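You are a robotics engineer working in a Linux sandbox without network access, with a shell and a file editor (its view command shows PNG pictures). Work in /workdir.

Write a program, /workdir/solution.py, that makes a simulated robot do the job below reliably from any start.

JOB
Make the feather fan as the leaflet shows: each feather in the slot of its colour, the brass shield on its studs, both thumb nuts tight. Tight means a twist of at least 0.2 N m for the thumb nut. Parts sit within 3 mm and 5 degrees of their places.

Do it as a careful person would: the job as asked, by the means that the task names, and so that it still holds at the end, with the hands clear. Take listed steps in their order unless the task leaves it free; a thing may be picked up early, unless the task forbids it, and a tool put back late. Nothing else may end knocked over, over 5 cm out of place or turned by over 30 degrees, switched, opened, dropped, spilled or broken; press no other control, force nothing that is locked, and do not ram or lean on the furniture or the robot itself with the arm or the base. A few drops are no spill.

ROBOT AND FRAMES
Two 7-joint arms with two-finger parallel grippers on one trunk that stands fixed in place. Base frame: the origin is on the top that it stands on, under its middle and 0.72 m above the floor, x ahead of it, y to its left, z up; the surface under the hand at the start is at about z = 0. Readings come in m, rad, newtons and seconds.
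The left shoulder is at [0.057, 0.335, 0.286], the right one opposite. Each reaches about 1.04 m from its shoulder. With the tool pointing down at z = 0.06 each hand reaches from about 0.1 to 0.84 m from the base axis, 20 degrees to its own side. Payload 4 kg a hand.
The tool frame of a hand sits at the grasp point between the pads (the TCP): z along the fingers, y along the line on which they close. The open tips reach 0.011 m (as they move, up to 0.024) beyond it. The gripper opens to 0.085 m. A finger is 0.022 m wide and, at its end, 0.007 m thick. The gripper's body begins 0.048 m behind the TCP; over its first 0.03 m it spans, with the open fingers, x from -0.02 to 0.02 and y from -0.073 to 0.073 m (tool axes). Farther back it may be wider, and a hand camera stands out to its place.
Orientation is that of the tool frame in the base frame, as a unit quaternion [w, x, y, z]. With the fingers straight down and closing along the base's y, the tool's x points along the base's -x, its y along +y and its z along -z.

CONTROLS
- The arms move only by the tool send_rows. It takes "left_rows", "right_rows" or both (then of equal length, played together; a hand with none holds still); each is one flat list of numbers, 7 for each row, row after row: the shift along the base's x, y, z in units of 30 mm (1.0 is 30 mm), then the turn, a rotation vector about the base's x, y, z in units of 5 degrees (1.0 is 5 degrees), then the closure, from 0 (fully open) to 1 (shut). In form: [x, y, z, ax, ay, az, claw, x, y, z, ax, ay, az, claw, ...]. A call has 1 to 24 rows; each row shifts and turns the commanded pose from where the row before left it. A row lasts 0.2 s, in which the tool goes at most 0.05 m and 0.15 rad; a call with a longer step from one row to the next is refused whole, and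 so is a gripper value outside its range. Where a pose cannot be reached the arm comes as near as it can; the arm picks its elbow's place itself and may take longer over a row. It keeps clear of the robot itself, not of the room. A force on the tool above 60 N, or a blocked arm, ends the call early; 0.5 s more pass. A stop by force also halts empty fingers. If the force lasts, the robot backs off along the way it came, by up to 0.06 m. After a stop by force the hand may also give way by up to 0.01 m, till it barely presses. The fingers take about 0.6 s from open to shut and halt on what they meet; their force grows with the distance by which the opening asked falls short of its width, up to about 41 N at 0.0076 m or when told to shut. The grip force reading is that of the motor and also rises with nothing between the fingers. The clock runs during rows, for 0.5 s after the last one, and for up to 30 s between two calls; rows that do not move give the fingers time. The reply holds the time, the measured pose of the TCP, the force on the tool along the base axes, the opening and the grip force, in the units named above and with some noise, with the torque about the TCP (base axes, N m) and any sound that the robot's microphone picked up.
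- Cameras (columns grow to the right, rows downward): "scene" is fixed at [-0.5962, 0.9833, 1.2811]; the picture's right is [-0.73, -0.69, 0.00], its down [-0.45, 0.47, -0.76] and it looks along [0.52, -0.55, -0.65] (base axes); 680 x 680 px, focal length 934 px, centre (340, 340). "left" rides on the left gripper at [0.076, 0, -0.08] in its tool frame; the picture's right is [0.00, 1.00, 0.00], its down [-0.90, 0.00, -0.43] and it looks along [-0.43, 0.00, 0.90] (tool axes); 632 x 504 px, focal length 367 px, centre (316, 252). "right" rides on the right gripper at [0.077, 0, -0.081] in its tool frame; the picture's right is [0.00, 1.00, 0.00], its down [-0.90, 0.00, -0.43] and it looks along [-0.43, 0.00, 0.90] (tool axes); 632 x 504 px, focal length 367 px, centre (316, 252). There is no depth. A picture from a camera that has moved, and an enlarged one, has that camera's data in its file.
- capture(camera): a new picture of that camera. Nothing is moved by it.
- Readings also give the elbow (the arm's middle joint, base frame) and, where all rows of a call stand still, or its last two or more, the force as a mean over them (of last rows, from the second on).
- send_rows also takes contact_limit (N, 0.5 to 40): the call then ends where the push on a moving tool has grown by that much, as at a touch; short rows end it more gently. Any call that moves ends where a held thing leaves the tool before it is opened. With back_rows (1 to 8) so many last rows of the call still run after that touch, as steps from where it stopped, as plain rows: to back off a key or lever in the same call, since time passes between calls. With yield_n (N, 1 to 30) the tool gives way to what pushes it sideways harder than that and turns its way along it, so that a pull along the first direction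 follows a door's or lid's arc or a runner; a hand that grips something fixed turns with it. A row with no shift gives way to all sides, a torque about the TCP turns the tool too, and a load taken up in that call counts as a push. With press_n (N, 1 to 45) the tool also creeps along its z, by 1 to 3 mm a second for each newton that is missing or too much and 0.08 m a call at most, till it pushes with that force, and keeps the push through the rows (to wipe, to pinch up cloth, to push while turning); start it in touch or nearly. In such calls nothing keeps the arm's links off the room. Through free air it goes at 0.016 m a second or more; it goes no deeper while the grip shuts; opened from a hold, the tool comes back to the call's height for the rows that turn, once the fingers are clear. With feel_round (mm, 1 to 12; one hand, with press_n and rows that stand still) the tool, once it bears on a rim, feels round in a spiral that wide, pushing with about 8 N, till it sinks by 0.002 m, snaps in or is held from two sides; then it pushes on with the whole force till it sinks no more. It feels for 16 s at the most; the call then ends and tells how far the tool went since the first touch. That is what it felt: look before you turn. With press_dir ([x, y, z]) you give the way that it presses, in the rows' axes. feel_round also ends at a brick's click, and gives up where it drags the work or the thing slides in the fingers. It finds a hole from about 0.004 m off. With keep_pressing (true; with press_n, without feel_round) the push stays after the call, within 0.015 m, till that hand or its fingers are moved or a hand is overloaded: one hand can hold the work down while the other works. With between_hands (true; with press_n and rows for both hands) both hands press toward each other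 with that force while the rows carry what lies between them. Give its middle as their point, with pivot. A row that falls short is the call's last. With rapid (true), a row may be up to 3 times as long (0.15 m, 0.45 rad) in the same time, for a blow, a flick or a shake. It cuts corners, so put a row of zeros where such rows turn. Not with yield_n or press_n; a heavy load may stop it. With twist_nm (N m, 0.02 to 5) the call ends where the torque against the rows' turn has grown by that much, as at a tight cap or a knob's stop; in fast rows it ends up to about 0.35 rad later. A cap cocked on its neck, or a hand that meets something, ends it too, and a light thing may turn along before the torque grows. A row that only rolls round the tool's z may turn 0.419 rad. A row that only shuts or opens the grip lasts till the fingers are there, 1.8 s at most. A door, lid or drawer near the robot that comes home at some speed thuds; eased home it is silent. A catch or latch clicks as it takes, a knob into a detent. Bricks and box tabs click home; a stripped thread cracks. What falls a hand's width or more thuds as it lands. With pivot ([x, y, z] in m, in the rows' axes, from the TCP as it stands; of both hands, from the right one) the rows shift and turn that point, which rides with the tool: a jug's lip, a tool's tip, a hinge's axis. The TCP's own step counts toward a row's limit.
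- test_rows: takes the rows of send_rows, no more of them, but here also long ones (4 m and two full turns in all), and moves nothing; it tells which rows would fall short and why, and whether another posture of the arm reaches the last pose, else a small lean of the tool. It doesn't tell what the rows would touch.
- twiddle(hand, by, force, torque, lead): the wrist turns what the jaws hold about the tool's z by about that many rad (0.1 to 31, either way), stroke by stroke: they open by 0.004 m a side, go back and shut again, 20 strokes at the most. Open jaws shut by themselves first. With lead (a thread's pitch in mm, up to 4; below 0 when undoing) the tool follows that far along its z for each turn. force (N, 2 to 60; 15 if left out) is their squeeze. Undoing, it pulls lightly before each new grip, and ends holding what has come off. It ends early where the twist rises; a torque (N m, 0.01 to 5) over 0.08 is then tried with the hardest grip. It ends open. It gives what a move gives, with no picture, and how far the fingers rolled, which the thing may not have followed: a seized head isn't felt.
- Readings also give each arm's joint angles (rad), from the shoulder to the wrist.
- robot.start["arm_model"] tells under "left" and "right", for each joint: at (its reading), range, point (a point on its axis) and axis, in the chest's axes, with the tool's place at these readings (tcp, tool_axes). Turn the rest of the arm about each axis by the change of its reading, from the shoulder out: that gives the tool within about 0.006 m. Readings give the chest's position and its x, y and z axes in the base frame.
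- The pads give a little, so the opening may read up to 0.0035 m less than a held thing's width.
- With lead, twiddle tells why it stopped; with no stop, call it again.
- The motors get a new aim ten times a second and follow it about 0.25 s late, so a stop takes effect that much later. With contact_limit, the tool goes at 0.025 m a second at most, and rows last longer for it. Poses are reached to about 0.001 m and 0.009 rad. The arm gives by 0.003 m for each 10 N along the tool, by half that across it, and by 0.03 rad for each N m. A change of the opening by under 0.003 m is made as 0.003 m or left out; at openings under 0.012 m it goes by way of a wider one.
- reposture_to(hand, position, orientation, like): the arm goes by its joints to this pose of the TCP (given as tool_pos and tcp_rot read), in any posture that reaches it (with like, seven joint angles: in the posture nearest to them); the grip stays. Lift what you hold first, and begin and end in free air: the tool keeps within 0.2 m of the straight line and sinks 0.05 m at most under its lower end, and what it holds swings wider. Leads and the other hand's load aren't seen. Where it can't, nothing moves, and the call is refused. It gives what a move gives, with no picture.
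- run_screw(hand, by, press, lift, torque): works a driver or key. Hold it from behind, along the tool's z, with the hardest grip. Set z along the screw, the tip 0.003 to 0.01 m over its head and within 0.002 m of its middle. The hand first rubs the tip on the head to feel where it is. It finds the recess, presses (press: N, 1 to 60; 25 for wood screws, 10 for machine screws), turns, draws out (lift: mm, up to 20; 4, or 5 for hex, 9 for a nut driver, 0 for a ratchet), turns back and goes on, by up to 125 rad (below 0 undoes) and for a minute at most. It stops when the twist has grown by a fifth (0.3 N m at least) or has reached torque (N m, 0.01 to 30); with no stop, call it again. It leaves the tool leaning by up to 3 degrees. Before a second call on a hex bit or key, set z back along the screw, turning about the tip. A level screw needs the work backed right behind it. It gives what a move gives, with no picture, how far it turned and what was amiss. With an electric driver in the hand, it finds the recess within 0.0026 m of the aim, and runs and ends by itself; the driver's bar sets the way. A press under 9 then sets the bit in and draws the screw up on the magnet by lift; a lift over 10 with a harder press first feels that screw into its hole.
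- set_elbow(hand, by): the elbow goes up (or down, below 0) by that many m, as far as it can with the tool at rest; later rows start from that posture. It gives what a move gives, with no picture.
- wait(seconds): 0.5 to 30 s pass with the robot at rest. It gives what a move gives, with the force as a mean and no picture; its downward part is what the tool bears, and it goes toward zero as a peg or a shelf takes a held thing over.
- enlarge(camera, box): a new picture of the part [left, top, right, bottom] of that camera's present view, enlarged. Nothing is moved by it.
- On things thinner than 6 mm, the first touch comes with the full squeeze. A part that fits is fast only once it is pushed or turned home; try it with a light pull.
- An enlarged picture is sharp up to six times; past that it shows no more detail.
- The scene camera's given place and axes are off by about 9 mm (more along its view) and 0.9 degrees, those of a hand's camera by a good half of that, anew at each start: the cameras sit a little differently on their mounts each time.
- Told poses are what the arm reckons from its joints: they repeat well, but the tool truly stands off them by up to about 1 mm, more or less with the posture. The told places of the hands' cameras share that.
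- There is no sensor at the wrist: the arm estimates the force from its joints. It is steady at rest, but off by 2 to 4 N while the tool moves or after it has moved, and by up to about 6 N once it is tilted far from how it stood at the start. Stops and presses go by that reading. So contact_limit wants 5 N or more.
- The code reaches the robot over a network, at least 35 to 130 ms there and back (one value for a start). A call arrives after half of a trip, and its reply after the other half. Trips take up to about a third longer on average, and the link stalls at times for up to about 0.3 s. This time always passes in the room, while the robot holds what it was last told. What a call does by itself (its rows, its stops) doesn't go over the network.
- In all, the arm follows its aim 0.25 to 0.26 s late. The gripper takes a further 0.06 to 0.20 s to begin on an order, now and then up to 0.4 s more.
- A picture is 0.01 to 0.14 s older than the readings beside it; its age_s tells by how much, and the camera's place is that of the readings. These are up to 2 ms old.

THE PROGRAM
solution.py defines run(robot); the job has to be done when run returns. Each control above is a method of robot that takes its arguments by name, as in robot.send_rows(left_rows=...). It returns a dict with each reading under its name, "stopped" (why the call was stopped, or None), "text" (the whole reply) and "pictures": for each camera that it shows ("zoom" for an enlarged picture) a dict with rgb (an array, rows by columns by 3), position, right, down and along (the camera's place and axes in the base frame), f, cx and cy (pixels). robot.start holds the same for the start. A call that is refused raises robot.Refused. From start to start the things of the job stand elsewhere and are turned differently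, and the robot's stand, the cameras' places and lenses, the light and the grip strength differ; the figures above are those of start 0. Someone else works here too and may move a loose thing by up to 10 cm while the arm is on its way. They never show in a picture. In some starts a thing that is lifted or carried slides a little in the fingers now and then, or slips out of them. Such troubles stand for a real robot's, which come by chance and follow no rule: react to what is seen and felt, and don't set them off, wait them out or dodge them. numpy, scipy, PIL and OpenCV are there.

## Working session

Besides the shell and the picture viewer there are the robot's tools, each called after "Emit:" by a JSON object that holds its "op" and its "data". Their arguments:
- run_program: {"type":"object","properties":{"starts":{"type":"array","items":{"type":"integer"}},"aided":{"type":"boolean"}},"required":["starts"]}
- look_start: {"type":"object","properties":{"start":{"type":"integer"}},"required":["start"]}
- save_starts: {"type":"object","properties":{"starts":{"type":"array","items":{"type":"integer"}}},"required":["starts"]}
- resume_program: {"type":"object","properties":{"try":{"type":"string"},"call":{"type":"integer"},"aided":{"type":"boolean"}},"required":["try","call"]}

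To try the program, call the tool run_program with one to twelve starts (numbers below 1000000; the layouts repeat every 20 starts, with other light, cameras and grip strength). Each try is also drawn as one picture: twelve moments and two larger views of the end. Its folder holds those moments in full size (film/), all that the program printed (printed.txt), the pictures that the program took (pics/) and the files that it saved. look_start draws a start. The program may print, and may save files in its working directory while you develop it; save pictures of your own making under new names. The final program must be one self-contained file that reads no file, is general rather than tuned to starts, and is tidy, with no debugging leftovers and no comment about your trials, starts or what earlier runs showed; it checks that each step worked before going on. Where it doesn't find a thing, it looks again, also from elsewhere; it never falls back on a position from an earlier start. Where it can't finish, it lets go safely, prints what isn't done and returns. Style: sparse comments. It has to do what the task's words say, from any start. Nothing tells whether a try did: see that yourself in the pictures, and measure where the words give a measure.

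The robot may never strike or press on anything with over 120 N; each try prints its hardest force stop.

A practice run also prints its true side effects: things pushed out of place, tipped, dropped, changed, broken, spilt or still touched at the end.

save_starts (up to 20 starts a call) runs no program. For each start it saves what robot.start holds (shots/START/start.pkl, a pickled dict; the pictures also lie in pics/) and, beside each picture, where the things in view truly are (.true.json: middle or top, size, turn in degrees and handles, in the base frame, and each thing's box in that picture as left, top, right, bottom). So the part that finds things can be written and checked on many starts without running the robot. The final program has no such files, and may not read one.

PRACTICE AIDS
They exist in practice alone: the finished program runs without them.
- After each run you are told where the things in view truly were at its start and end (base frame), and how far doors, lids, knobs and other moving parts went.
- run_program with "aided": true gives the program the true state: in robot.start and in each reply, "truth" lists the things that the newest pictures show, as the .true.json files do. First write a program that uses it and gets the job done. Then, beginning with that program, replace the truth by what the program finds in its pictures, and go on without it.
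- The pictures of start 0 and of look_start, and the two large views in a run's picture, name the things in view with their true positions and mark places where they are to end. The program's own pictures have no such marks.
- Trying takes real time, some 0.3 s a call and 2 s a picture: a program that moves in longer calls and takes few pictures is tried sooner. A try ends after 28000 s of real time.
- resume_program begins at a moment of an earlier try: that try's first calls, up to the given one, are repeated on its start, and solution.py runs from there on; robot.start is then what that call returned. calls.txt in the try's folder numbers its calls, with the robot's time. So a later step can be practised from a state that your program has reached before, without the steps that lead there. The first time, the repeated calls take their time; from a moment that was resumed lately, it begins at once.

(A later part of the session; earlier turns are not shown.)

```bash
cd /workdir/dev; sed -n 340,660p j1.py; cat log.py start.py modes.py e24.py build.sh
```

```text
        raise Mishap(f'a {colour} feather is not to be found')

    def adopt(self, socket, colour):
        socket.holds = colour
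        if socket.colour:
            filled = {s: s.holds for s in self.standing()}
            way = Planner(self.rig, self.fixed(), self.parked).best_grasp(socket, socket, filled)[1]
            if way:
                self.transfer(socket, socket, way[0], feather_grasp(*way[1]))
        elif socket not in self.holes:
            self.holes.append(socket)

    def examine(self, colour, pose):
        middle = apply(pose, .05 * Z)
        places = [(middle, *view, .32) for view in ((0, -22), (-60, 5), (60, 5), (0, 10), (-120, 0), (120, 0))]
        pictures = list(islice(self.views(HANDS[int(middle[1] < 0)], places, .3), 3))
        if len(pictures) < 2:
            return pose, 0
        rolls = [pose @ turn(Z, roll) for roll in range(0, 180, 30)]
        return pin_down(pictures, feather_probes(colour), FEATHERS[colour].look, rolls, (3, 3, 3, 3, 3, 6))

    def pick_up(self, colour, pose):
        """Takes a lying feather to an empty socket or, if no grasp serves for both, to a better place to lie."""
        rig, world = self.rig, self.world()
        floor = BOARD if apply(pose, .015 * Z)[2] > BOARD + .002 else 0
        sockets = [hole for hole in self.holes if not hole.holds]
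        sockets += [s for s in [self.bound_for] if s and s.colour == colour and not s.holds]
        flat, ways = abs(pose[2, 1]) < .4, []
        for tilt, heading, hand in product((30, 38, 45, 60, 90), range(0, 360, 15), HANDS):
            grasp = low_grasp(heading, tilt)
            if (pose @ grasp)[2, 2] < -.3 and (grade := self.grade(hand, approach(pose @ grasp), .018, world, floor)) > .1:
                ways.append((.3 * grade, hand, grasp, None, np.eye(4)))
                for socket, flip in product(sockets if flat and tilt <= 45 else (), (np.eye(4), turn(Z, 180))):
                    both = min(grade, self.grade(hand, feather_path(socket.pose, flip @ grasp), RELEASE_OPENING, world))
                    if both > .1:
                        ways.append((both + .3 * grade - .2 * bool(socket.colour), hand, grasp, socket, flip))
                    if both == grade:
                        break
        if not ways:
            return self.drag(pose, world, floor)
        _, hand, grasp, socket, flip = max(ways, key=lambda way: way[0] + .05 * rig.random.random())
        self.go(hand, approach(pose @ grasp), GRASP_OPENING)
        picture = self.look(hand, apply(pose, .02 * Z), .12)
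        pose, _ = align([picture], FEATHERS[colour].look, pose, (1.5, 1.5, 1.5, 1, 1, 2), pose @ shift(z=.03))
        off, near, home = approach(pose @ grasp)
        rig.glide(hand, near, step=.01)
        if not rig.glide(hand, home, step=.002, contact_limit=5):
            rig.move(hand, .001 * Z)
        rig.seize(hand, FEATHERS[colour], pose @ inv(flip))
        rig.move(hand, .07 * Z)
        if socket:
            self.deliver(hand, colour, socket, flip @ grasp)
        else:
            rig.load[hand].shelved = True
            self.let_go()
        return True

    def drag(self, pose, world, floor):
        """Slides a feather's collar into the open under the shut fingertips, if they can get at it."""
        rig, collar, ways = self.rig, apply(pose, COLLAR_AXIS), []
        room = lambda move: ball_gap([collar + move], .006, world)[0]
        moves = [move for move in ring(.02, n=12) if room(move) > room(0) + .005 and room(move / 2) > room(0)]
        for move, heading, tilt, hand in product(moves, range(0, 360, 45), (0, 20), HANDS):
            on = shift(*collar[1] + move / 4 + .006 * Z) @ pointing(heading, tilt) @ shift(z=-fingertip(0))
            path = [shift(z=.06) @ on, on, shift(*move) @ on]
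            if (grade := self.grade(hand, path, 0, world, floor)) > .3:
                ways.append((room(move) + .02 * grade, hand, path))
        if ways:
            _, hand, (above, on, beside) = max(ways, key=lambda way: way[0])
            self.go(hand, [above, on, beside], 0)
            rig.glide(hand, shift(z=.006) @ on)
            rig.move(hand, -.009 * Z, step=.0015, contact_limit=5)
            rig.move(hand, (beside - on)[:3, 3], step=.002, press_n=4, press_dir=[0, 0, -1])
            rig.move(hand, .05 * Z)
            self.last_place = beside[:3, 3]
        return bool(ways)

    # -- shield and nuts

    def seek(self, part, pictures, area):
        for pose in part.find(pictures, area):
            known = [(other, T) for other in (SHIELD, NUT) for T in self.loose[other.name]]
            known += [(other, self.foot @ T) for other, T in self.fitted if other is part]
            gaps = [ball_gap(pose[None, None, :3, 3], 0, placed(T, other.shape))[0] for other, T in known]
            if min(gaps, default=1) > .008 and sum(other is part for other, _ in known) < part.number:
                self.loose[part.name].append(pose)

    def fetch(self, part, grasps, placing):
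        """Picks up a loose part with the first hand and grasp that also suit the path placing(grasp)."""
        rig, known = self.rig, self.loose[part.name]
        for pictures, area in () if known else self.searches():
            self.seek(part, pictures, area)
            if known:
                break
        if not known:
            raise Mishap(f'a {part.name} is not to be found')
        pose, world = known[0], self.world()
        inward = .06 * (self.foot[:2, 3] - pose[:2, 3]) / max(norm(self.foot[:2, 3] - pose[:2, 3]), .2)
        descent = lambda T: [shift(*inward, .09) @ T, shift(z=.03) @ T, T, shift(*inward, .045) @ T]
        floor, opening = min(BOARD, (pose @ inv(part.rest))[2, 3] + .002), part.width + .012
        best = 0, 0, None, None
        for grasp, hand in product(grasps, HANDS):
            if best[0] < 1 and (grade := self.grade(hand, descent(pose @ grasp), opening, world, floor)):
                both = min(grade, self.grade(hand, placing(grasp), opening, world))
                best = max(best, (round(both, 1), grade, hand, grasp), key=lambda way: way[:2])
        both, grade, hand, grasp = best
        if not grade:
            known.pop(0)
            raise Mishap(f'the {part.name} lies out of reach')
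        self.go(hand, descent(pose @ grasp), .06, placing(grasp))
        known.pop(0)
        for leg, spread in ((1, (3, 3, 1, .5, .5, 2)), (2, (1.5, 1.5, .7, .5, .5, 1))):
            picture = self.look(hand, pose[:3, 3], .08 + 2 * np.abs(part.shape[:, 1]).max())
            pose, seen = align([picture], part.look, pose, spread)
            if seen < .3:
                raise Mishap(f'the {part.name} is not where it was')
            rig.open(hand, (.06, opening)[leg - 1])
            rig.glide(hand, descent(pose @ grasp)[leg], step=.005, contact_limit=10)
        rig.seize(hand, part, pose)
        rig.glide(hand, *descent(pose @ grasp)[1::2], step=.01)
        if not both:
            raise Mishap(f'the {part.name} has to be laid down and taken anew')
        return hand, grasp

    def sight_studs(self, picture, part, studs):
        picture.hide(part.look, self.held(picture.hand))
        foot, seen = align([picture], studs, self.foot, (1.2, 1.2, .3, 0, 0, .3))
        return foot if seen > .2 else self.foot

    def feel_round(self, hand):
        self.rig.send(hand, [np.zeros(6)] * 2, press_n=8, feel_round=4, press_dir=[0, 0, -1])

    def fit_shield(self):
        rig, seat = self.rig, self.foot @ SHIELD_SEAT
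        placing = lambda grasp: [shift(z=z) @ seat @ grasp for z in (.06, .02, 0)]
        hand, grasp = self.fetch(SHIELD, [shield_grasp(*way) for way in BRASS_GRASPS], placing)
        aside = (inv(seat) @ self.held(hand))[1, 3]
        for y in (.2, .1):
            via = seat @ shift(-.006, y * np.sign(aside), .027) @ grasp
            if abs(aside) > y + .03 and self.grade(hand, [via], SHIELD.width, self.world()) > .5:
                self.go(hand, [via], then=placing(grasp))
        self.go(hand, placing(grasp))
        load = rig.load[hand]
        for x, y in TRIAL_OFFSETS[[0, 0, 1, 2, 5, 6]] / 2:
            tool = lambda z: seat @ shift(x, y, z) @ inv(load.pose)
            picture = self.look(hand, self.held(hand)[:3, 3], 1)
            for spread in ((2, .7, 2, 2, 5, 5), (1, .5, 1, 1, 2, 1)):
                self.refit(picture, SHIELD_LOOK, spread)
            seat = self.sight_studs(picture, SHIELD, STUD_LOOK) @ SHIELD_SEAT
            rig.glide(hand, tool(.022), step=.01)
            self.refit(self.look(hand, self.held(hand)[:3, 3], 1), SHIELD_LOOK, (1, .5, 1, 1, 2, 1))
            rig.glide(hand, tool(.02))
            if not rig.glide(hand, tool(.011), step=.001, contact_limit=6):
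                self.feel_round(hand)
            if self.held(hand)[2, 3] < STUD_TOP - .003:
                rig.move(hand, (MARBLE - .002 - self.held(hand)[2, 3]) * Z, step=.002, contact_limit=7)
            if self.held(hand)[2, 3] < MARBLE + .004:
                break
            rig.move(hand, (MARBLE + .06 - self.held(hand)[2, 3]) * Z)
        else:
            raise Mishap('the shield does not go onto its studs')
        rig.open(hand, .034)
        rig.move(hand, .05 * Z)
        pose, seen = align([self.look(hand, seat[:3, 3], 1)], SHIELD_LOOK, seat, (1, 1, 2.5, 1.5, 1.5, .7))
        if seen < .25 or np.abs(apply(pose, SHIELD_SHAPE[:, :3]) - apply(seat, SHIELD_SHAPE[:, :3])).mean(0).max() > .0045:
            raise Mishap('the shield does not lie flat on the foot')
        self.fitted.append((SHIELD, inv(self.foot) @ seat))

    def stroke(self, axis):
        """Tool poses: standing off a stud, then the start, the middle and the end of one turning stroke."""
        poses = [level(axis, NUT_SEAT + .001) @ nut_grasp(heading, 8, .0075) for heading in (40, 0, -40)]
        return [shift(-.01, 0, .045) @ poses[0]] + poses

    def sight_nut(self, hand, axis):
        """How far the nut on this stud still stands above the shield."""
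        picture = self.look(hand, level(axis, NUT_SEAT)[:3, 3], .07)
        fits = [align([picture], NUT_LOOK, level(axis, NUT_SEAT + gap), (.5, .5, 2, 0, 0, 0)) for gap in (0, .003, .006)]
        pose, seen = best_of(fits)
        if seen < .2:
            raise Mishap('the thumb nut is not on its stud')
        return pose[2, 3] - NUT_SEAT

    def start_nut(self, n):
        rig, axis = self.rig, self.foot @ shift(*STUDS[n])
        hand, _ = self.fetch(NUT, [nut_grasp(*way) for way in BRASS_GRASPS], lambda grasp: self.stroke(axis))
        load = rig.load[hand]
        self.go(hand, self.stroke(axis))
        for x, y in TRIAL_OFFSETS[[0, 0, 1, 2, 5, 6]]:
            picture = self.look(hand, self.held(hand)[:3, 3] - .015 * Z, .1)
            self.refit(picture, NUT_LOOK, (2, .5, 2, .5, 4, 0))
            axis = self.sight_studs(picture, NUT, STUD_LOOK[n:n + 1]) @ shift(*STUDS[n])
            above = frame(self.held(hand)[:3, :3], axis[:3, 3] + (x, y, 0))
            rig.glide(hand, level(above, STUD_TOP + NUT_HEIGHT + .003) @ inv(load.pose), step=.01)
            if not rig.glide(hand, level(above, STUD_TOP + NUT_HEIGHT - .006) @ inv(load.pose), step=.001, contact_limit=6):
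                self.feel_round(hand)
            if self.held(hand)[2, 3] < STUD_TOP + NUT_HEIGHT - .004:
                break
            rig.glide(hand, self.stroke(axis)[0], step=.008)
        else:
            raise Mishap('the thumb nut does not go onto its stud')
        axis = frame(self.foot[:3, :3], self.held(hand)[:3, 3])
        rig.open(hand, .034)
        rig.glide(hand, shift(z=.015) @ rig.pose(hand), self.stroke(axis)[0], step=.01)
        gap = self.sight_nut(hand, axis)
        if gap > .0105:
            raise Mishap('the thumb nut stays on top of its stud')
        self.fitted.append((NUT, inv(self.foot) @ level(axis, NUT_SEAT + .006)))
        self.started = hand, gap

    def tighten(self):
        """Turns the nut that was put on last until it has come down and stops the twist, stroke after stroke."""
        rig, (hand, first), axis = self.rig, self.started, self.foot @ self.fitted[-1][1]
        off, *stroke = path = self.stroke(axis)
        strokes = stops = 0
        for _ in range(8):
            self.go(hand, path, .034)
            down = self.sight_nut(hand, axis) < max(.003, first - .003)
            if stops > 2 and (down or strokes > 22) or down and strokes > 39:
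                return
            rig.glide(hand, shift(z=.015) @ stroke[0], stroke[0], step=.01)
            for _ in range(8):
                strokes += 1
                stopped = not rig.glide(hand, *stroke[1:], opening=0, twist_nm=.45)
                rig.glide(hand, stroke[0], opening=.034)
                stops += stopped
                if stopped and stops > 2:
                    break
            rig.glide(hand, shift(z=.015) @ stroke[0], off, step=.01)
        raise Mishap('the thumb nut does not come down tight')

    # -- when a step goes wrong

    def let_go(self):
        """Sets down what the working hand holds, and draws the hand back."""
        rig, hand = self.rig, self.hand
        if hand is None:
            return
        load = rig.load[hand]
        if load and load.part.colour and abs(load.width - load.part.width) < .0013 and not load.shelved:
            self.shelve(hand, load)
        if rig.load[hand] and load.width > .001:
            self.set_down(hand, load)
        self.last_place = rig.pose(hand)[:3, 3]
        if not rig.asked[hand]:
            rig.open(hand, max(rig.opening(hand) + .006, RELEASE_OPENING))
        if self.last_place[2] < .2:
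            back = rig.pose(hand) @ shift(z=-.03)
            rig.glide(hand, back, shift(z=.03) @ back, step=.006, contact_limit=10)
        self.hand = None

    def shelve(self, hand, load):
        load.shelved, grasp, world = True, inv(load.pose), self.world()
        for hole in sorted(self.holes, key=lambda hole: norm((hole.pose - self.held(hand))[:3, 3])):
            if not hole.holds and self.grade(hand, feather_path(hole.pose, grasp), RELEASE_OPENING, world) > .1:
                return self.deliver(hand, load.part.colour, hole, grasp)

    def set_down(self, hand, load):
        """Lays the load on a free spot of the board, where it can be taken up well."""
        rig, part, world = self.rig, load.part, self.world()
        if abs(load.width - part.width) > .002 and load.shape is part.shape:
            load.shape = part.shape + [0, 0, 0, .012]
            if part.colour:
                # A feather that slides off its collar is caught by the quill, its vane flat between the pads.
                load.pose = inv(shift(z=.025) @ feather_grasp(90, np.degrees(np.arccos(-load.pose[2, 2]))))
            rig.move(hand, .06 * Z, contact_limit=8)
        rest = laid_down(inv(load.pose)) if part.colour else part.rest
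        tool = rest @ inv(load.pose)
        tool[2, 3] += max(0, .002 - hand_gap(tool, load.width + .006, world[:0], 0)[0])
        places = np.array([shift(*self.foot[:2, 3] + (x, y), BOARD) @ turn(Z, yaw) for x, y, yaw in
                           product(np.arange(-.06, .1, .02), np.arange(-.36, .37, .02), range(0, 360, 30))])
        lying = apply(rest, part.shape[::5, :3]) @ places[:, :3, :3].transpose(0, 2, 1) + places[:, None, :3, 3]
        room = ball_gap(lying * [1, 1, 0] + .02 * Z, 0, world) + .006 * rig.random.random(len(places))
        handy = lambda place: any(all(self.grade(h, approach(place @ T), part.width + .006, world) > .6
                                      for T in part.retakes) for h in HANDS)
        for choosy in (True, False):
            for place in places[np.argsort(-room)[:min(400, (room > .02).sum())]]:
                path = [shift(z=.08) @ place @ tool, place @ tool]
                if self.grade(hand, path, load.width + .006, world) > .6 and (not choosy or handy(place)):
                    self.go(hand, path)
                    rig.glide(hand, path[1], step=.004, contact_limit=6)
                    return
        raise Mishap(f'there is no room to set the {part.name} down')

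    def persist(self, step, *arguments):
        for attempt in range(10):
            try:
                if attempt:
                    self.let_go()
                    if self.surveyed:
                        self.follow_foot()
                step(*arguments)
                return True
            except (Mishap, self.rig.robot.Refused) as mishap:
                print(mishap)
        return False

    def withdraw(self):
        self.let_go()
        for hand in HANDS:
            self.park(hand)


def run(robot):
    job = Job(robot)
    steps = [('finding the parts', job.survey),
             ('the long feathers', job.fill, job.rows[0]),
             ('the short feathers', job.fill, job.rows[1]),
             ('the shield', job.fit_shield),
             ('putting on the first thumb nut', job.start_nut, 0),
             ('tightening the first thumb nut', job.tighten),
             ('putting on the second thumb nut', job.start_nut, 1),
             ('tightening the second thumb nut', job.tighten)]
    while steps and job.persist(*steps[0][1:]):
        steps.pop(0)
    job.persist(job.withdraw)
    print('Not done: ' + ', '.join(step[0] for step in steps) if steps else 'The fan is finished.')


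# ======== dev only
import pickle, time, sys, os, traceback
np.set_printoptions(precision=1, suppress=True, linewidth=220)
LOG=open('log.txt','w',buffering=1); T0=time.time(); DEV=dict(n=0,truth=[],job=None,calls=0)
def clock(): return DEV['job'].rig.state['clock'] if DEV['job'] else 0
import builtins
def log(*a): builtins.print('%6.1f'%clock(),*a,file=LOG)
def vec(T): return np.r_[T[:3,3]*1000,np.degrees(Rot.from_matrix(T[:3,:3]).as_rotvec())]
def callers():
    f=sys._getframe(2); out=[]
    while f and len(out)<2:
        if not f.f_code.co_name.startswith(('<','w_')): out.append(f.f_code.co_name)
        f=f.f_back
    return '<'.join(out)
_align=align
def align(pictures,solids,pose,spread,pivot=None,trust=.3):
    out,seen=_align(pictures,solids,pose,spread,pivot,trust); who=callers(); DEV['n']+=1
    P=pose if pivot is None else pivot
    if who.startswith('sight_tang') and spread[0]==2 or who.startswith('pin_down'): DEV['n']-=1; return out,seen
    log('   align %d'%DEV['n'],who,'%.2f'%seen,vec(inv(P)@out@inv(pose)@P))
    keep(pictures,solids,pose,spread,pivot,out,seen,who); return out,seen
def keep(pictures,solids,pose,spread,pivot,out,seen,who):
    ps=[dict(jpg=cv2.imencode('.jpg',np.uint8(np.clip(p.rgb*220,0,255)),[1,96])[1],clear=cv2.imencode('.png',p.clear)[1],pose=p.pose,told=p.told,f=p.f,centre=p.centre,hand=p.hand) for p in pictures]
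    pickle.dump(dict(ps=ps,solids=[(s.points,s.paint,s.facing) for s in solids],pose=pose,spread=spread,pivot=pivot,out=out,seen=seen,who=who,truth=DEV['truth']),open('a%04d.pkl'%DEV['n'],'wb'))
_pin=pin_down
def pin_down(pictures,probes,solids,starts,spread):
    out,seen=_pin(pictures,probes,solids,starts,spread); DEV['n']+=1; who=callers(); log('   align %d'%DEV['n'],who,'%.2f'%seen,vec(out)); keep(pictures,solids,starts[0],spread,None,out,seen,who); return out,seen
_search=search
def search(pictures,probes,poses,spread,n):
    r=_search(pictures,probes,poses,spread,n); callers().startswith('pin_down') or log('   search',callers(),probes[0][1],[('%.2f'%s,*vec(T)[:3].round().astype(int).tolist()) for s,T in r]); return r
_share=share
def share(pictures,points,paint):
    r=_share(pictures,points,paint)
    if np.ndim(r)==0: log('   share %.2f'%r,paint)
    return r
class Spy:
    def __init__(s,r): s.r=r; s.start=r.start; s.Refused=r.Refused
    def __getattr__(s,name):
        def w_call(**k):
            DEV['calls']+=1
            try: r=getattr(s.r,name)(**k)
            except s.r.Refused as e:
                log('   REFUSED',name,e,np.round(k.get('like',0),2).tolist(),DEV['job'].rig.joints(k['hand']).round(2).tolist() if 'hand' in k else ''); raise
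            if r.get('pictures') and r.get('truth'): DEV['truth']=r['truth']
            if r.get('stopped'):
                h=k.get('hand') or ('left' if 'left_rows' in k else 'right')
                log('   stop',{a:b for a,b in k.items() if a in('contact_limit','twist_nm','feel_round')},r['stopped'][:18 if 'contact_limit' in k else 90],'F',r[h+'_force'],'o',r[h+'_opening'])
            return r
        return w_call
def wrap(cls,name,before=None,after=None):
    f=getattr(cls,name)
    def w_f(self,*a,**k):
        if before: before(self,*a,**k)
        try: r=f(self,*a,**k)
        except Mishap as e:
            if not getattr(e,'told',0): e.told=1; log('MISHAP',name,e,[self.rig.opening(h) for h in HANDS] if hasattr(self,'rig') else '')
            raise
        if after: after(self,r,*a,**k)
        return r
    setattr(cls,name,w_f)
def where(s): return s.angle if s.colour else (s.pose[:2,3]*1000).round().tolist()
def off_truth(colour,T):
    c=apply(T,[0,0,(LENGTH[colour]-TANG)/2]); ts=[t for t in DEV['truth'] if t['name']==colour+' feather']
    if not ts: return 'unseen'
    t=min(ts,key=lambda t:norm(t['centre']-c)); return 'true-est %s yaw %s tilt %s'%(T[:3,:3].T@(t['centre']-c)*1000,t.get('yaw'),t.get('tilt'))
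def gr(G): z=G[:3,2]; return int(round(np.degrees(np.arctan2(z[1],z[0])))),int(round(np.degrees(np.arccos(-z[2]))))
wrap(Job,'transfer',lambda j,s,t,h,g:log('##',s.holds,where(s),'->',where(t),h,gr(g),'call',DEV['calls'],'real %d'%(time.time()-T0)))
wrap(Job,'sight_socket',None,lambda j,r,h,c,s:log('   held',off_truth(c,j.held(h)),'o',j.rig.opening(h)))
wrap(Job,'insert',None,lambda j,r,h,c,s:log('   IN u=%.1f'%((inv(r)@j.held(h))[2,3]*1000)))
wrap(Job,'deliver',None,lambda j,r,h,c,s,g:log('   DONE',off_truth(c,s.pose)))
wrap(Job,'survey',None,lambda j,r:log('SURVEY foot',vec(j.foot),[vec(j.cameras.mount[h]) for h in HANDS],[(s.holds,*where(s)) for s in j.holes],vec(j.holes[0].pose),{k:[vec(T) for T in v] for k,v in j.loose.items()}))
wrap(Job,'examine',None,lambda j,r,c,p:log('   examined',vec(r[0]),off_truth(c,r[0])))
wrap(Rig,'seize',None,lambda g,r,h,c,p:log('   seized',h,gr(inv(g.load[h].pose)),g.opening(h),g.state[h+'_grasp_force']))
wrap(Job,'fetch',None,lambda j,r,k,*a:log('   fetched',k.name,r[0],gr(r[1]),j.rig.opening(r[0])))
wrap(Job,'sight_nut',None,lambda j,r,h,a:log('   nut gap %.1f'%(r*1000),[(t['centre'],t.get('yaw'),t.get('tilt')) for t in DEV['truth'] if 'nut' in t['name'] and norm(t['centre'][:2]-a[:2,3])<.03]))
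wrap(Job,'feel_round',None,lambda j,r,h:log('   felt',vec(j.held(h))))
wrap(Job,'rock',lambda j,h,s:log('   rock from %.1f'%((inv(s)@j.held(h))[2,3]*1000)),lambda j,r,h,s:log('   rocked to %.1f'%((inv(s)@j.held(h))[2,3]*1000),j.rig.state[h+'_force']))
for nm in 'recover pick_up drag adopt let_go set_down follow_foot follow_board shelve fit_shield start_nut tighten fill'.split():
    wrap(Job,nm,lambda j,*a,nm=nm:log('#',nm,'call',DEV['calls'],'real %d'%(time.time()-T0)))
for nm in 'draw sight_racked sight_seated go'.split(): wrap(Job,nm)
_route=Rig.route
def w_route(self,hand,goal,world):
    r=_route(self,hand,goal,world)
    if self.load[hand] or r is None:
        qs=None if r is None else np.vstack([self.joints(hand),r])
        if r is None: log('   route',hand,None); return r
        P=np.vstack([self.arms[hand].forward(np.linspace(a,b,12))[0][:,:3,3] for a,b in zip(qs,qs[1:])])
        log('   route',hand,len(r),'%.2f m'%norm(np.diff(P,axis=0),axis=1).sum(),'%.1f rad'%np.abs(np.diff(qs,axis=0)).max(1).sum(),'x %.2f-%.2f z<%.2f'%(P[:,0].min(),P[:,0].max(),P[:,2].max()),'q6 %.1f %.1f'%(qs[0,5],qs[-1,5]))
    return r
Rig.route=w_route
_init=Job.__init__
def w_init(self,robot): _init(self,robot); DEV['job']=self
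Job.__init__=w_init
_run=run
def final(robot):
    j=DEV['job']; truth={}
    for cam in ('scene',)+HANDS:
        for t in robot.capture(camera=cam).get('truth') or []: truth[t['name'],tuple(t['centre'])]=t
    DEV['truth']=list(truth.values())
    for s in j.slots: log('END',s.angle,s.colour,off_truth(s.colour,s.pose))
    log('END',[(t['name'],t['centre'],t.get('yaw'),t.get('tilt')) for t in truth.values() if 'feather' not in t['name'] or 'leaflet' in t['name']])
def run(robot):
    log(os.getcwd()); robot=Spy(robot)
    try: (globals().get('experiment') or _run)(robot); final(robot)
    except Exception: log(traceback.format_exc()); print(traceback.format_exc()[-400:])
    log('real %d'%(time.time()-T0))
_print=print
def print(*a):
    (log if isinstance(a[0],Exception) else _print)(*a)
START=int(os.getcwd().split('_start')[-1]) if '_start' in os.getcwd() else 0
LIMIT=1900; MODES={**dict.fromkeys(range(60,64),'feathers'),**dict.fromkeys(range(64,67),'brass')}
RNG=np.random.default_rng(START); DROP=dict(p=0,at=None,last=False,left=99)
_travel=Rig.travel; _rep=Rig.reposture; _route2=Rig.route
def d_route(self,hand,goal,world):
    r=_route2(self,hand,goal,world); who=sys._getframe(3).f_code.co_name
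    if r is not None and self.load[hand] and DROP['left']>0 and self.load[hand].width>.01 and not DROP.get('calm') and RNG.random()<DROP['p']:
        qs=np.vstack([self.joints(hand),r]); Q=np.vstack([np.linspace(a,b,20)[1:] for a,b in zip(qs,qs[1:])]); P=self.arms[hand].forward(Q)[0][:,:3,3]
        s=np.r_[0,np.cumsum(norm(np.diff(P,axis=0),axis=1))]; k=int(np.searchsorted(s,RNG.uniform(-.1,1.1)*s[-1]).clip(0,len(s)-1))
        DROP['left']-=1; DROP['at']=Q[k]; return list(r[:k//19])+[Q[k]]
    return r
def d_rep(self,hand,q,splits=2):
    ok=_rep(self,hand,q,splits)
    if DROP['at'] is not None and q is not None and np.allclose(q,DROP['at']):
        DROP['at']=None; DROP['calm']=True; log('@@ FORCED DROP at',vec(self.pose(hand)@self.load[hand].pose))
        self.robot.send_rows(**{hand+'_rows':[0,0,0,0,0,0,.5]}); r=self.robot.send_rows(**{hand+'_rows':[0,0,0,0,0,0,.5]*4+[0,0,0,0,0,0,1]})
        self.take_in(r)
    return ok
Rig.route=d_route; Rig.reposture=d_rep
def calm(*a): DROP['calm']=False
wrap(Job,'transfer',calm); wrap(Job,'fetch',None,calm)
def odd(j,r):
    truth={}
    for cam in ('scene',)+HANDS:
        for t in j.rig.robot.capture(camera=cam).get('truth') or []: truth[t['name'],tuple(t['centre'])]=t
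    known=[apply(s.feather_pose(),[0,0,(LENGTH[s.holds]-TANG)/2]) for s in j.standing()]
    log('   ODD',[(t['name'],t['centre'],t.get('yaw'),t.get('tilt')) for t in truth.values() if ('feather' in t['name'] and 'leaf' not in t['name'] and min([norm(k-t['centre']) for k in known]+[1])>.012) or (MODE=='brass' and t['name'] in('brass shield','thumb nut')) or ('marble' in t['name'] and norm(np.array(t['centre'][:2])-[.31,.085])>.002)])
wrap(Job,'follow_foot',None,odd)
MODE=MODES.get(START,'natural')
class TooLong(BaseException): pass
_take=Rig.take_in
def d_take(self,reply):
    if reply['clock']>LIMIT: raise TooLong()
    _take(self,reply)
Rig.take_in=d_take
def experiment(robot):
  try:
    if MODE=='natural': return _run(robot)
    job=Job(robot); ok=job.persist(job.survey)
    if MODE=='feathers':
        DROP.update(p=.3); ok=ok and job.persist(job.fill,job.rows[0]) and job.persist(job.fill,job.rows[1])
    else:
        for step,p in (((job.fit_shield,),.45),((job.start_nut,0),1),((job.start_nut,1),1)):
            DROP.update(p=p,left=2); ok=ok and job.persist(*step)
    job.persist(job.withdraw); print(MODE,'ok',ok)
  except TooLong: print(MODE,'too long')
#!/bin/sh
# build.sh [extra dev files]: without arguments gives the final program
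cd /workdir/dev; cat k1.py w1.py v1.py v2.py j0.py j1.py "$@" > /workdir/solution.py; python -m pyflakes /workdir/solution.py 2>/dev/null; python -c "import ast;ast.parse(open('/workdir/solution.py').read())"; wc -l /workdir/solution.py
```

```bash
cd /workdir/dev; cat lg.py d0.py; ls /workdir; ls /workdir/tries 2>/dev/null | tail -15
```

```text
import sys,re
run,a,b=sys.argv[1],float(sys.argv[2]),float(sys.argv[3]); skip=sys.argv[4] if len(sys.argv)>4 else 'xxxx'
for l in open('/workdir/runs/%s/log.txt'%run):
    l=re.sub(' +',' ',l.strip()).replace("{'contact_limit': ",'L').replace('} stopped in','').replace('true-est ','').replace('[ ','[')
    try: t=float(l.split()[0])
    except: t=a
    if a<=t<=b and not re.search(skip,l): print(l[:170])
import os; os.environ['OMP_NUM_THREADS']='1';os.environ['OPENBLAS_NUM_THREADS']='1'
import pickle,glob,sys,time
def use(*fs):
    for f in fs: exec(compile(open('/workdir/dev/'+f).read(),f,'exec'),globals())
use('k1.py','w1.py')
np.set_printoptions(precision=3,suppress=True,linewidth=200)
def load(f): return pickle.load(open(f,'rb'))
def files(p): return sorted(glob.glob('/workdir/runs/'+p))
def montage(ims,cols,sc=1):
    ims=[cv2.resize(i,(int(632*sc),int(504*sc)),interpolation=cv2.INTER_AREA) for i in ims]
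    while len(ims)%cols: ims.append(ims[0]*0)
    cv2.imwrite('/workdir/pics/m.png',np.vstack([np.hstack(ims[i:i+cols]) for i in range(0,len(ims),cols)])[...,::-1])
use('v1.py','v2.py')
from functools import cache
@cache
def cast_of(d,h):
    fs=sorted(glob.glob(d+'/shot_*survey_'+h+'.pkl')) or sorted(glob.glob(d+'/shot_*lying*.pkl'))
    return colour_cast(load(fs[0])['pic']['rgb'])
def pic(f,mount=np.eye(4)):
    s=load(f); h=s['cam']; T=s['tool'][h]
    p=Picture(s['pic'],h,mount,cast_of(os.path.dirname(f),h)).hide(fingers(s['opening'][h]),T); p.s=s; p.tool=T; return p
def draw(p,solids,pose,col=(0,255,255),im=None,gain=1.4):
    im=np.clip(p.rgb*255*gain,0,255).astype(np.uint8) if im is None else im
    for u in p.project(p.outline(solids,pose)[0]): cv2.circle(im,tuple((u*16).astype(int)),20,col,-1,cv2.LINE_AA,4)
    return im
def vec(T): return np.r_[T[:3,3]*1000,np.degrees(Rot.from_matrix(T[:3,:3]).as_rotvec())]
def rec(f):
    r=load(f); ps=[]
    for d in r['ps']:
        p=Picture.__new__(Picture); p.rgb=np.float32(cv2.imdecode(d['jpg'],1))/220; p.clear=cv2.imdecode(d['clear'],0); p.maps={}
        for k in ('pose','told','f','centre','hand'): setattr(p,k,d[k])
        ps.append(p)
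    r['ps']=ps; r['solids']=[Solid(*s) for s in r['solids']]; r['f']=f; return r
def show(rs,cols=4,sc=.6,gain=1.1):
    ims=[]
    for r in rs:
        for p in r['ps'][:3]:
            im=np.clip(p.rgb*255*gain*(.55+.45*p.clear[...,None]),0,255).astype(np.uint8)
            im=draw(p,r['solids'],r['out'],im=im); cv2.putText(im,'%s %s %.2f'%(r['f'][20:].replace('.pkl','').replace('tart',''),r['who'][:14],r['seen']),(4,22),0,.7,(255,255,0),2); ims.append(im)
    montage(ims,cols,sc)
def recs(run,*ns): return [rec('/workdir/runs/%s/a%04d.pkl'%(run,n)) for n in ns]
import json
def survey_pics(run):
    """the six survey pictures of a run, with the mounts from its log"""
    import re
    line=[l for l in open('/workdir/runs/%s/log.txt'%run) if 'SURVEY' in l][0]
    ms=[np.array([float(v) for v in a.split(',')]) for a in re.findall(r'array\(\[([^\]]*)\]\)',line)[:2]]
    M={h:nudge(np.r_[m[:3]/1000,np.radians(m[3:])]) for h,m in zip(HANDS,ms)}; ps=[]; cast={}
    for f in [f for f in files(run+'/pics/*.png') if '000_' not in f][:6]:
        d=json.load(open(f[:-3]+'json')); d['rgb']=cv2.imread(f)[...,::-1]; h=f[:-4].split('_')[-1]
        cast.setdefault(h,colour_cast(d['rgb'])); p=Picture(d,h,M[h],cast[h]); p.hide(fingers(.085),p.told@inv(CAMERA)); ps.append(p)
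    return ps
def hsv_at(p,pts):
    i=p.pixels(pts); ok=p.clear[i]>0
    if ok.sum()<len(pts)/2: return None
    return np.median(cv2.cvtColor(p.rgb[i][ok][None],cv2.COLOR_RGB2HSV)[0],0).round(2).tolist()
def zoomed(p,solids,pose,gain=1.1):
    im=np.clip(p.rgb*255*gain*(.55+.45*p.clear[...,None]),0,255).astype(np.uint8)
    return draw(p,solids,pose,im=im) if solids else im
dev
pics
runs
shots
solution.py
start0
```

```bash
cd /workdir/dev; python lg.py 024_start56 100 2000 'search|align' | cut -c1-260 | head -150
```

```text
128.6 share 1.00 red
132.1 seized left (-75, 42) 0.0116 27.1
135.5 route left 3 0.71 m 2.9 rad x 0.29-0.50 z<0.31 q6 1.0 -0.9
142.4 REFUSED reposture_to it found no way there; nothing moved [-0.23, 0.17, -1.11, 2.21, -2.33, -0.32, -0.25] [-1.23, -0.24, -0.48, 2.4, -0.82, 1.0, -0.59]
145.7 REFUSED reposture_to it found no way there; nothing moved [-0.23, 0.17, -1.11, 2.21, -2.33, -0.32, -0.25] [-0.78, -0.04, -0.85, 2.3, -1.55, 0.35, -0.44]
154.5 held [1.1 -0.6 -0.8] yaw -89.0 tilt 40 o 0.0116
160.1 IN u=-0.8
164.9 DONE [1.1 -4.9 -1.1] yaw -90.0 tilt 44
164.9 ## green [379.0, 357.0] -> -24 left (-165, 30) call 60 real 276
177.0 share 0.98 green
180.8 seized left (-165, 30) 0.012 26.7
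184.0 route left 2 0.37 m 0.9 rad x 0.40-0.44 z<0.19 q6 1.4 1.8
190.8 held [2.5 0.6 -0.8] yaw -90.0 tilt 24 o 0.0116
196.6 IN u=-0.9
201.4 DONE [0. -4.6 -2.1] yaw -90.0 tilt 27
201.4 ## brown [376.0, 296.0] -> -8 left (-165, 30) call 81 real 341
206.1 share 0.99 brown
210.0 seized left (-165, 30) 0.012 26.5
213.2 route left 1 0.25 m 0.6 rad x 0.40-0.43 z<0.20 q6 1.4 1.6
218.2 held [2.8 0.8 -0.4] yaw -90.0 tilt 8 o 0.0116
224.1 IN u=-0.9
228.9 DONE [-0.1 -4.4 -2. ] yaw -90.0 tilt 11
228.9 ## brown [298.0, 262.0] -> 8 left (-165, 35) call 99 real 391
232.6 share 1.00 brown
236.3 seized left (-165, 35) 0.0116 27.1
239.5 route left 1 0.17 m 0.3 rad x 0.35-0.41 z<0.19 q6 1.3 1.5
243.8 held [1.5 0.3 -0.5] yaw -89.0 tilt 8 o 0.0116
249.7 IN u=-0.5
254.4 DONE [0.8 5. -1.9] yaw -90.0 tilt 11
254.4 ## green [378.0, 416.0] -> 24 left (-105, 42) call 117 real 444
261.3 share 0.95 green
264.9 seized left (-105, 42) 0.0116 26.7
268.1 route left 1 0.27 m 0.4 rad x 0.37-0.40 z<0.15 q6 1.5 1.3
272.7 held [2. 2.5 -0.8] yaw -90.0 tilt 24 o 0.0116
278.5 IN u=-0.6
283.3 DONE [0.7 5.2 -1.9] yaw -90.0 tilt 28
283.3 ## red [301.0, 326.0] -> 40 left (-165, 30) call 136 real 501
289.0 share 1.00 red
292.6 seized left (-165, 30) 0.0116 26.7
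295.8 route left 1 0.14 m 0.4 rad x 0.34-0.40 z<0.15 q6 1.3 1.4
300.2 held [1.6 0.5 -0.4] yaw -90.0 tilt 39 o 0.0116
306.1 IN u=-1.1
310.9 DONE [4.6 5.4 -0.7] yaw -90.0 tilt 44
310.9 # fill call 155 real 562
310.9 ## yellow [375.0, -265.0] -> [299.0, 264.0] left (-105, 42) call 155 real 588
333.9 share 0.88 yellow
337.7 seized left (-105, 42) 0.0116 26.9
340.9 route left 3 0.72 m 1.4 rad x 0.31-0.43 z<0.25 q6 0.7 1.2
354.0 held [0.6 1.4 -0.8] yaw -89.0 tilt 1 o 0.0116
359.7 IN u=0.3
364.5 DONE [1.5 0.7 0. ] yaw -89.0 tilt 0
364.5 ## yellow [299.0, 264.0] -> 32 right (45, 35) call 176 real 680
377.4 share 1.00 yellow
381.2 seized right (45, 35) 0.0116 26.8
384.4 route right 2 0.10 m 0.8 rad x 0.26-0.30 z<0.18 q6 0.8 1.3
391.1 held [1.2 1.2 -0.6] yaw -91.0 tilt 32 o 0.0116
397.4 IN u=-0.5
401.6 DONE [0.7 3.9 -1.7] yaw -90.0 tilt 36
401.6 ## blue [301.0, -359.0] -> [380.0, 418.0] right (75, 42) call 197 real 749
417.9 share 1.00 blue
421.4 seized right (75, 42) 0.0116 27.1
424.6 MISHAP go the right arm finds no way to [0.4 0.4 0.1] [0.0156, 0.0116]
424.6 the right arm finds no way to [0.4 0.4 0.1]
424.6 # let_go call 206 real 787
424.6 # shelve call 206 real 787
424.6 route right 1 0.00 m 0.0 rad x 0.29-0.29 z<0.14 q6 1.2 1.2
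428.0 held [0.5 -0.3 -1.1] yaw -89.0 tilt 1 o 0.0116
432.0 stop L9 row 6 ( F [0.8, -0.2, 1.4] o 0.0116
434.1 IN u=0.5
438.7 DONE [0.8 0.5 0. ] yaw -90.0 tilt 0
441.8 # follow_foot call 218 real 823
451.8 ODD [('feather board', [0.33, 0.0, 0.016], -90.0, 0)]
451.8 # fill call 226 real 841
451.8 ## blue [299.0, -360.0] -> [380.0, 418.0] right (75, 42) call 226 real 856
475.7 share 1.00 blue
479.5 seized right (75, 42) 0.0116 26.8
482.7 MISHAP go the right arm finds no way to [0.4 0.4 0.1] [0.0156, 0.0116]
482.7 the right arm finds no way to [0.4 0.4 0.1]
482.7 # let_go call 235 real 895
482.7 # shelve call 235 real 895
482.7 route right 1 0.00 m 0.0 rad x 0.28-0.29 z<0.14 q6 1.2 1.2
486.1 held [0.7 0. -1. ] yaw -90.0 tilt 0 o 0.0116
490.1 stop L9 row 6 ( F [-0.2, -0.4, 1.8] o 0.0116
492.1 IN u=0.2
496.3 DONE [1.9 2.9 0. ] yaw -90.0 tilt 3
499.5 # follow_foot call 247 real 932
509.5 ODD [('feather board', [0.33, 0.0, 0.016], -90.0, 0)]
509.5 # fill call 255 real 951
509.5 ## blue [299.0, -360.0] -> [380.0, 418.0] right (75, 42) call 255 real 962
537.4 share 1.00 blue
541.1 seized right (75, 42) 0.0116 27.3
544.3 MISHAP go the right arm finds no way to [0.4 0.4 0.1] [0.0156, 0.0116]
544.3 the right arm finds no way to [0.4 0.4 0.1]
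544.3 # let_go call 264 real 1011
544.3 # shelve call 264 real 1011
544.3 route right 1 0.00 m 0.0 rad x 0.29-0.29 z<0.14 q6 1.2 1.2
547.8 held [1.1 0.9 -1.1] yaw -89.0 tilt 1 o 0.0116
551.7 stop L9 row 6 ( F [-0.8, 0.2, 2.0] o 0.0116
553.8 IN u=0.3
558.2 DONE [0.3 2.1 0. ] yaw -90.0 tilt 2
561.3 # follow_foot call 276 real 1046
571.3 ODD [('feather board', [0.33, 0.0, 0.016], -90.0, 0)]
571.3 # fill call 284 real 1066
571.3 ## blue [300.0, -359.0] -> [380.0, 418.0] right (75, 42) call 284 real 1078
597.4 share 1.00 blue
601.1 seized right (75, 42) 0.0116 26.7
604.3 MISHAP go the right arm finds no way to [0.4 0.4 0.1] [0.0156, 0.0116]
604.3 the right arm finds no way to [0.4 0.4 0.1]
604.3 # let_go call 293 real 1125
604.3 # shelve call 293 real 1125
604.3 route right 1 0.00 m 0.0 rad x 0.29-0.29 z<0.14 q6 1.2 1.2
607.8 held [0.8 0.2 -0.8] yaw -89.0 tilt 0 o 0.0116
611.7 stop L9 row 6 ( F [-0.8, -0.9, 1.6] o 0.0116
613.6 IN u=0.2
617.8 DONE [0.5 -0.5 0. ] yaw -90.0 tilt 0
621.0 # follow_foot call 305 real 1163
630.9 ODD [('feather board', [0.33, 0.0, 0.016], -90.0, 0)]
630.9 # fill call 313 real 1179
630.9 ## blue [299.0, -359.0] -> [380.0, 418.0] right (75, 42) call 313 real 1190
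656.9 share 1.00 blue
660.5 seized right (75, 42) 0.0116 27.0
663.7 MISHAP go the right arm finds no way to [0.4 0.4 0.1] [0.0156, 0.0116]
663.7 the right arm finds no way to [0.4 0.4 0.1]
663.7 # let_go call 322 real 1242
663.7 # shelve call 322 real 1242
663.7 route right 1 0.00 m 0.0 rad x 0.29-0.29 z<0.14 q6 1.2 1.2
667.0 held [0.4 0.4 -0.5] yaw -89.0 tilt 0 o 0.0116
671.1 stop L9 row 6 ( F [-0.5, 0.7, 1.2] o 0.0116
673.1 IN u=0.6
677.3 DONE [1.9 0.2 0. ] yaw -90.0 tilt 1
680.5 # follow_foot call 334 real 1278
690.4 ODD [('feather board', [0.33, 0.0, 0.016], -90.0, 0)]
690.4 # fill call 342 real 1294
690.4 ## blue [299.0, -359.0] -> [380.0, 418.0] right (75, 42) call 342 real 1305
718.8 share 1.00 blue
722.3 seized right (75, 42) 0.0116 27.7
725.5 MISHAP go the right arm finds no way to [0.4 0.4 0.1] [0.0156, 0.0116]
725.5 the right arm finds no way to [0.4 0.4 0.1]
725.5 # let_go call 351 real 1353
725.5 # shelve call 351 real 1353
725.5 route right 1 0.00 m 0.0 rad x 0.29-0.29 z<0.14 q6 1.2 1.2
728.9 held [0.8 0.7 -0.6] yaw -89.0 tilt 1 o 0.0116
732.8 stop L9 row 6 ( F [-1.4, 0.1, 0.1] o 0.0116
734.8 IN u=0.4
739.0 DONE [0.4 0.5 0. ] yaw -90.0 tilt 0
742.2 # follow_foot call 363 real 1390
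752.4 ODD [('feather board', [0.33, 0.0, 0.016], -90.0, 0)]
752.4 # fill call 371 real 1407
752.4 ## blue [300.0, -360.0] -> [380.0, 418.0] right (75, 42) call 371 real 1422
780.8 share 1.00 blue
```

```bash
cd /workdir/runs/024_start56; ls | grep -v '^a0' ; sed -n 195,215p calls.txt | cut -c1-330; grep SURVEY log.txt | cut -c1-1200; cat /workdir/dev/dry.py /workdir/dev/dry2.py /workdir/dev/fake.py
```

```text
calls.txt
film
film.png
log.txt
pics
printed.txt
solution.py
195 401.7 s enlarge
196 402.8 s send_rows
197 411.5 s reposture_to
198 415.4 s reposture_to
199 417.9 s reposture_to
200 418.0 s enlarge
201 420.4 s send_rows
202 421.4 s send_rows
203 423.0 s send_rows
204 424.6 s send_rows
205 425.6 s reposture_to
206 425.7 s enlarge
207 428.0 s send_rows
208 428.1 s enlarge
209 428.7 s enlarge
210 429.6 s send_rows
211 432.0 s send_rows
212 434.1 s send_rows
213 435.5 s send_rows
214 438.7 s send_rows
215 438.8 s enlarge
  97.2 SURVEY foot [309.   84.8   0.    0.    0.   -0.2] [array([ 4.1,  1.2, -2.4,  0.1,  0.2, -0.3]), array([ 3.7, -3.8,  2.8,  0.5,  0.2,  0.2])] [('red', 301.0, 326.0), ('red', 302.0, 388.0), ('green', 379.0, 357.0), ('green', 378.0, 416.0), ('brown', 298.0, 262.0), ('brown', 376.0, 296.0), ('yellow', 375.0, -265.0), ('yellow', 296.0, -298.0), ('blue', 297.0, -233.0), ('blue', 301.0, -359.0), ('white', 376.0, -329.0)] [300.6 325.9  31.5   0.    0.    0.8] {'shield': [array([ 207.1, -290.1,   19.7,    0. ,    0. ,   -0.2])], 'thumb nut': [array([214.3, 270.3,  23.2,   0. ,   0. ,   0. ]), array([214.7, 340.3,  23. ,   0. ,   0. ,   0. ])]}
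"""Dry run of the motions with ideal perception."""
import os; os.environ['OMP_NUM_THREADS']='1';os.environ['OPENBLAS_NUM_THREADS']='1'
import sys,time,numpy as np
os.makedirs('/tmp/f',exist_ok=True); os.chdir('/tmp/f')
sys.path[:0]=['/workdir','/workdir/dev']; import solution as S; from fake import Fake
from solution import *
class F2(Fake):
    want=.0117
    def send_rows(s,**k):
        r=Fake.send_rows(s,**k)
        for h in HANDS:
            if h+'_rows' in k: s.o[h]=max(.085*(1-k[h+'_rows'][-1]),s.want if k[h+'_rows'][-1]==1 else 0)
        return s.read()
class P:
    def __init__(s,h): s.hand=h
    def hide(s,*a): return s
def make(n):
    r=F2(n); S.Cameras.take=lambda self,h,*a,**k:P(h); S.share=lambda *a:1; S.align=lambda ps,so,pose,*a:(pose,.6)
    j=Job(Spy(r))
    return r,j
def know(j):
    j.move_foot(shift(.31,.085)); j.loose={SHIELD.name:[shift(.209,-.29,.017)],NUT.name:[shift(.215,y,.022) for y in (.27,.34)]}
    j.holes=[Socket(shift(x,y,RACK),holds=c) for x,y,c in [(.3,.265,'brown'),(.3,.327,'red'),(.3,.389,'red'),(.38,.295,'brown'),(.38,.357,'green'),(.38,.419,'green'),(.3,-.235,'blue'),(.3,-.297,'yellow'),(.3,-.359,'blue'),(.38,-.265,'yellow'),(.38,-.327,'white')]]
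    j.surveyed=True
if __name__=='__main__':
    r,j=make(int(sys.argv[1])); t=time.time()
    print([len(j.look_over(*o)) for o in OVERVIEWS],r.t)
    top=np.array([.337,.085,.075])
    for h in HANDS: print(h,[len(list(j.views(h,[(top,*v,.27)],.2))) for v in ((0,-22),(0,12),(-50,0),(50,0),(-90,0),(90,0))],r.t)
    know(j)
    for row in j.rows: j.fill(row); print(r.t,time.time()-t)
    r.want=.018; j.fit_shield(); r.want=.0254; j.sight_nut=lambda *a:0.
    for n in (0,1): j.start_nut(n); j.tighten()
    j.withdraw(); print(r.t,time.time()-t)
    import resource; print('MB',resource.getrusage(resource.RUSAGE_SELF).ru_maxrss/1000)
"""smoke test of a dev build: dry2.py MODE"""
import sys
exec(open('/workdir/dev/dry.py').read().split("if __name__")[0])
r,j=make(0); S.MODE=sys.argv[1]; S.LIMIT=3000
S.Job.survey=lambda self:know(self); S.Job.sight_dots=lambda self,*a:(self.foot,.5); S.find_hole=lambda ps,pose:pose
_seize=S.Rig.seize
def sz(self,hand,part,pose): r.want=part.width; return _seize(self,hand,part,pose)
S.Rig.seize=sz; S.Job.sight_nut=lambda *a:0.
F2.capture=lambda s,**k:{'truth':[]}
S.run(r); print(open('/tmp/f/log.txt').read()[-600:])
"""Kinematic stand-in for the robot, to dry-run motion code offline."""
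import os; os.environ['OMP_NUM_THREADS']='1';os.environ['OPENBLAS_NUM_THREADS']='1'
import sys,pickle,numpy as np
sys.path.insert(0,'/workdir'); import solution as S
class Fake:
    class Refused(Exception): pass
    def __init__(s,n):
        s.start=pickle.load(open(f'/workdir/shots/{n}/start.pkl','rb')); s.A={h:S.Arm(s.start,h) for h in S.HANDS}
        s.q={h:np.array(s.start[h+'_joint angles']) for h in S.HANDS}; s.o={h:.085 for h in S.HANDS}; s.t=0; s.ease=9
    def read(s):
        r=dict(clock=round(s.t,1),stopped=None,text='')
        for h in S.HANDS:
            T=s.A[h].forward(s.q[h])[0][0]; x,y,z,w=S.Rot.from_matrix(T[:3,:3]).as_quat()
            r.update({h+'_tool_pos':T[:3,3],h+'_tcp_rot':[w,x,y,z],h+'_opening':s.o[h],h+'_joint angles':s.q[h].round(2).tolist(),h+'_force':[0,0,0],h+'_ft_torque':[0,0,0],h+'_grasp_force':0,h+'_elbow':[0,0,0]})
            r[h+'_joint angles']=s.q[h].round(3).tolist()
        return r
    def reposture_to(s,hand,position,orientation,like):
        s.t+=np.abs(like-s.q[hand]).max()/.33+.5; s.q[hand]=np.array(like); return s.read()
    def send_rows(s,**k):
        for h in S.HANDS:
            for r in np.reshape(k.get(h+'_rows',[]),(-1,7)):
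                T=s.A[h].forward(s.q[h])[0][0]; T[:3,3]+=r[:3]*.03; T[:3,:3]=S.Rot.from_rotvec(r[3:6]*np.radians(5)).as_matrix()@T[:3,:3]
                s.q[h]=s.A[h].inverse(T,s.q[h])[0][0]; s.o[h]=max(.012,.085*(1-r[6])); s.t+=.2
                if s.A[h].ease(s.q[h])<.6: print('LOW EASE',h,s.q[h].round(2))
        s.t+=.6
        if k.get('feel_round'):
            T=s.A[h].forward(s.q[h])[0][0]; T[2,3]-=.0105; s.q[h]=s.A[h].inverse(T,s.q[h])[0][0]
        return s.read()
    def wait(s,seconds): s.t+=seconds; return s.read()
    def capture(s,**k): return dict(pictures={'x':None})
    enlarge=capture
if __name__=='__main__':
    os.makedirs('/tmp/f',exist_ok=True); os.chdir('/tmp/f'); S.run(Fake(int(sys.argv[1])))
```

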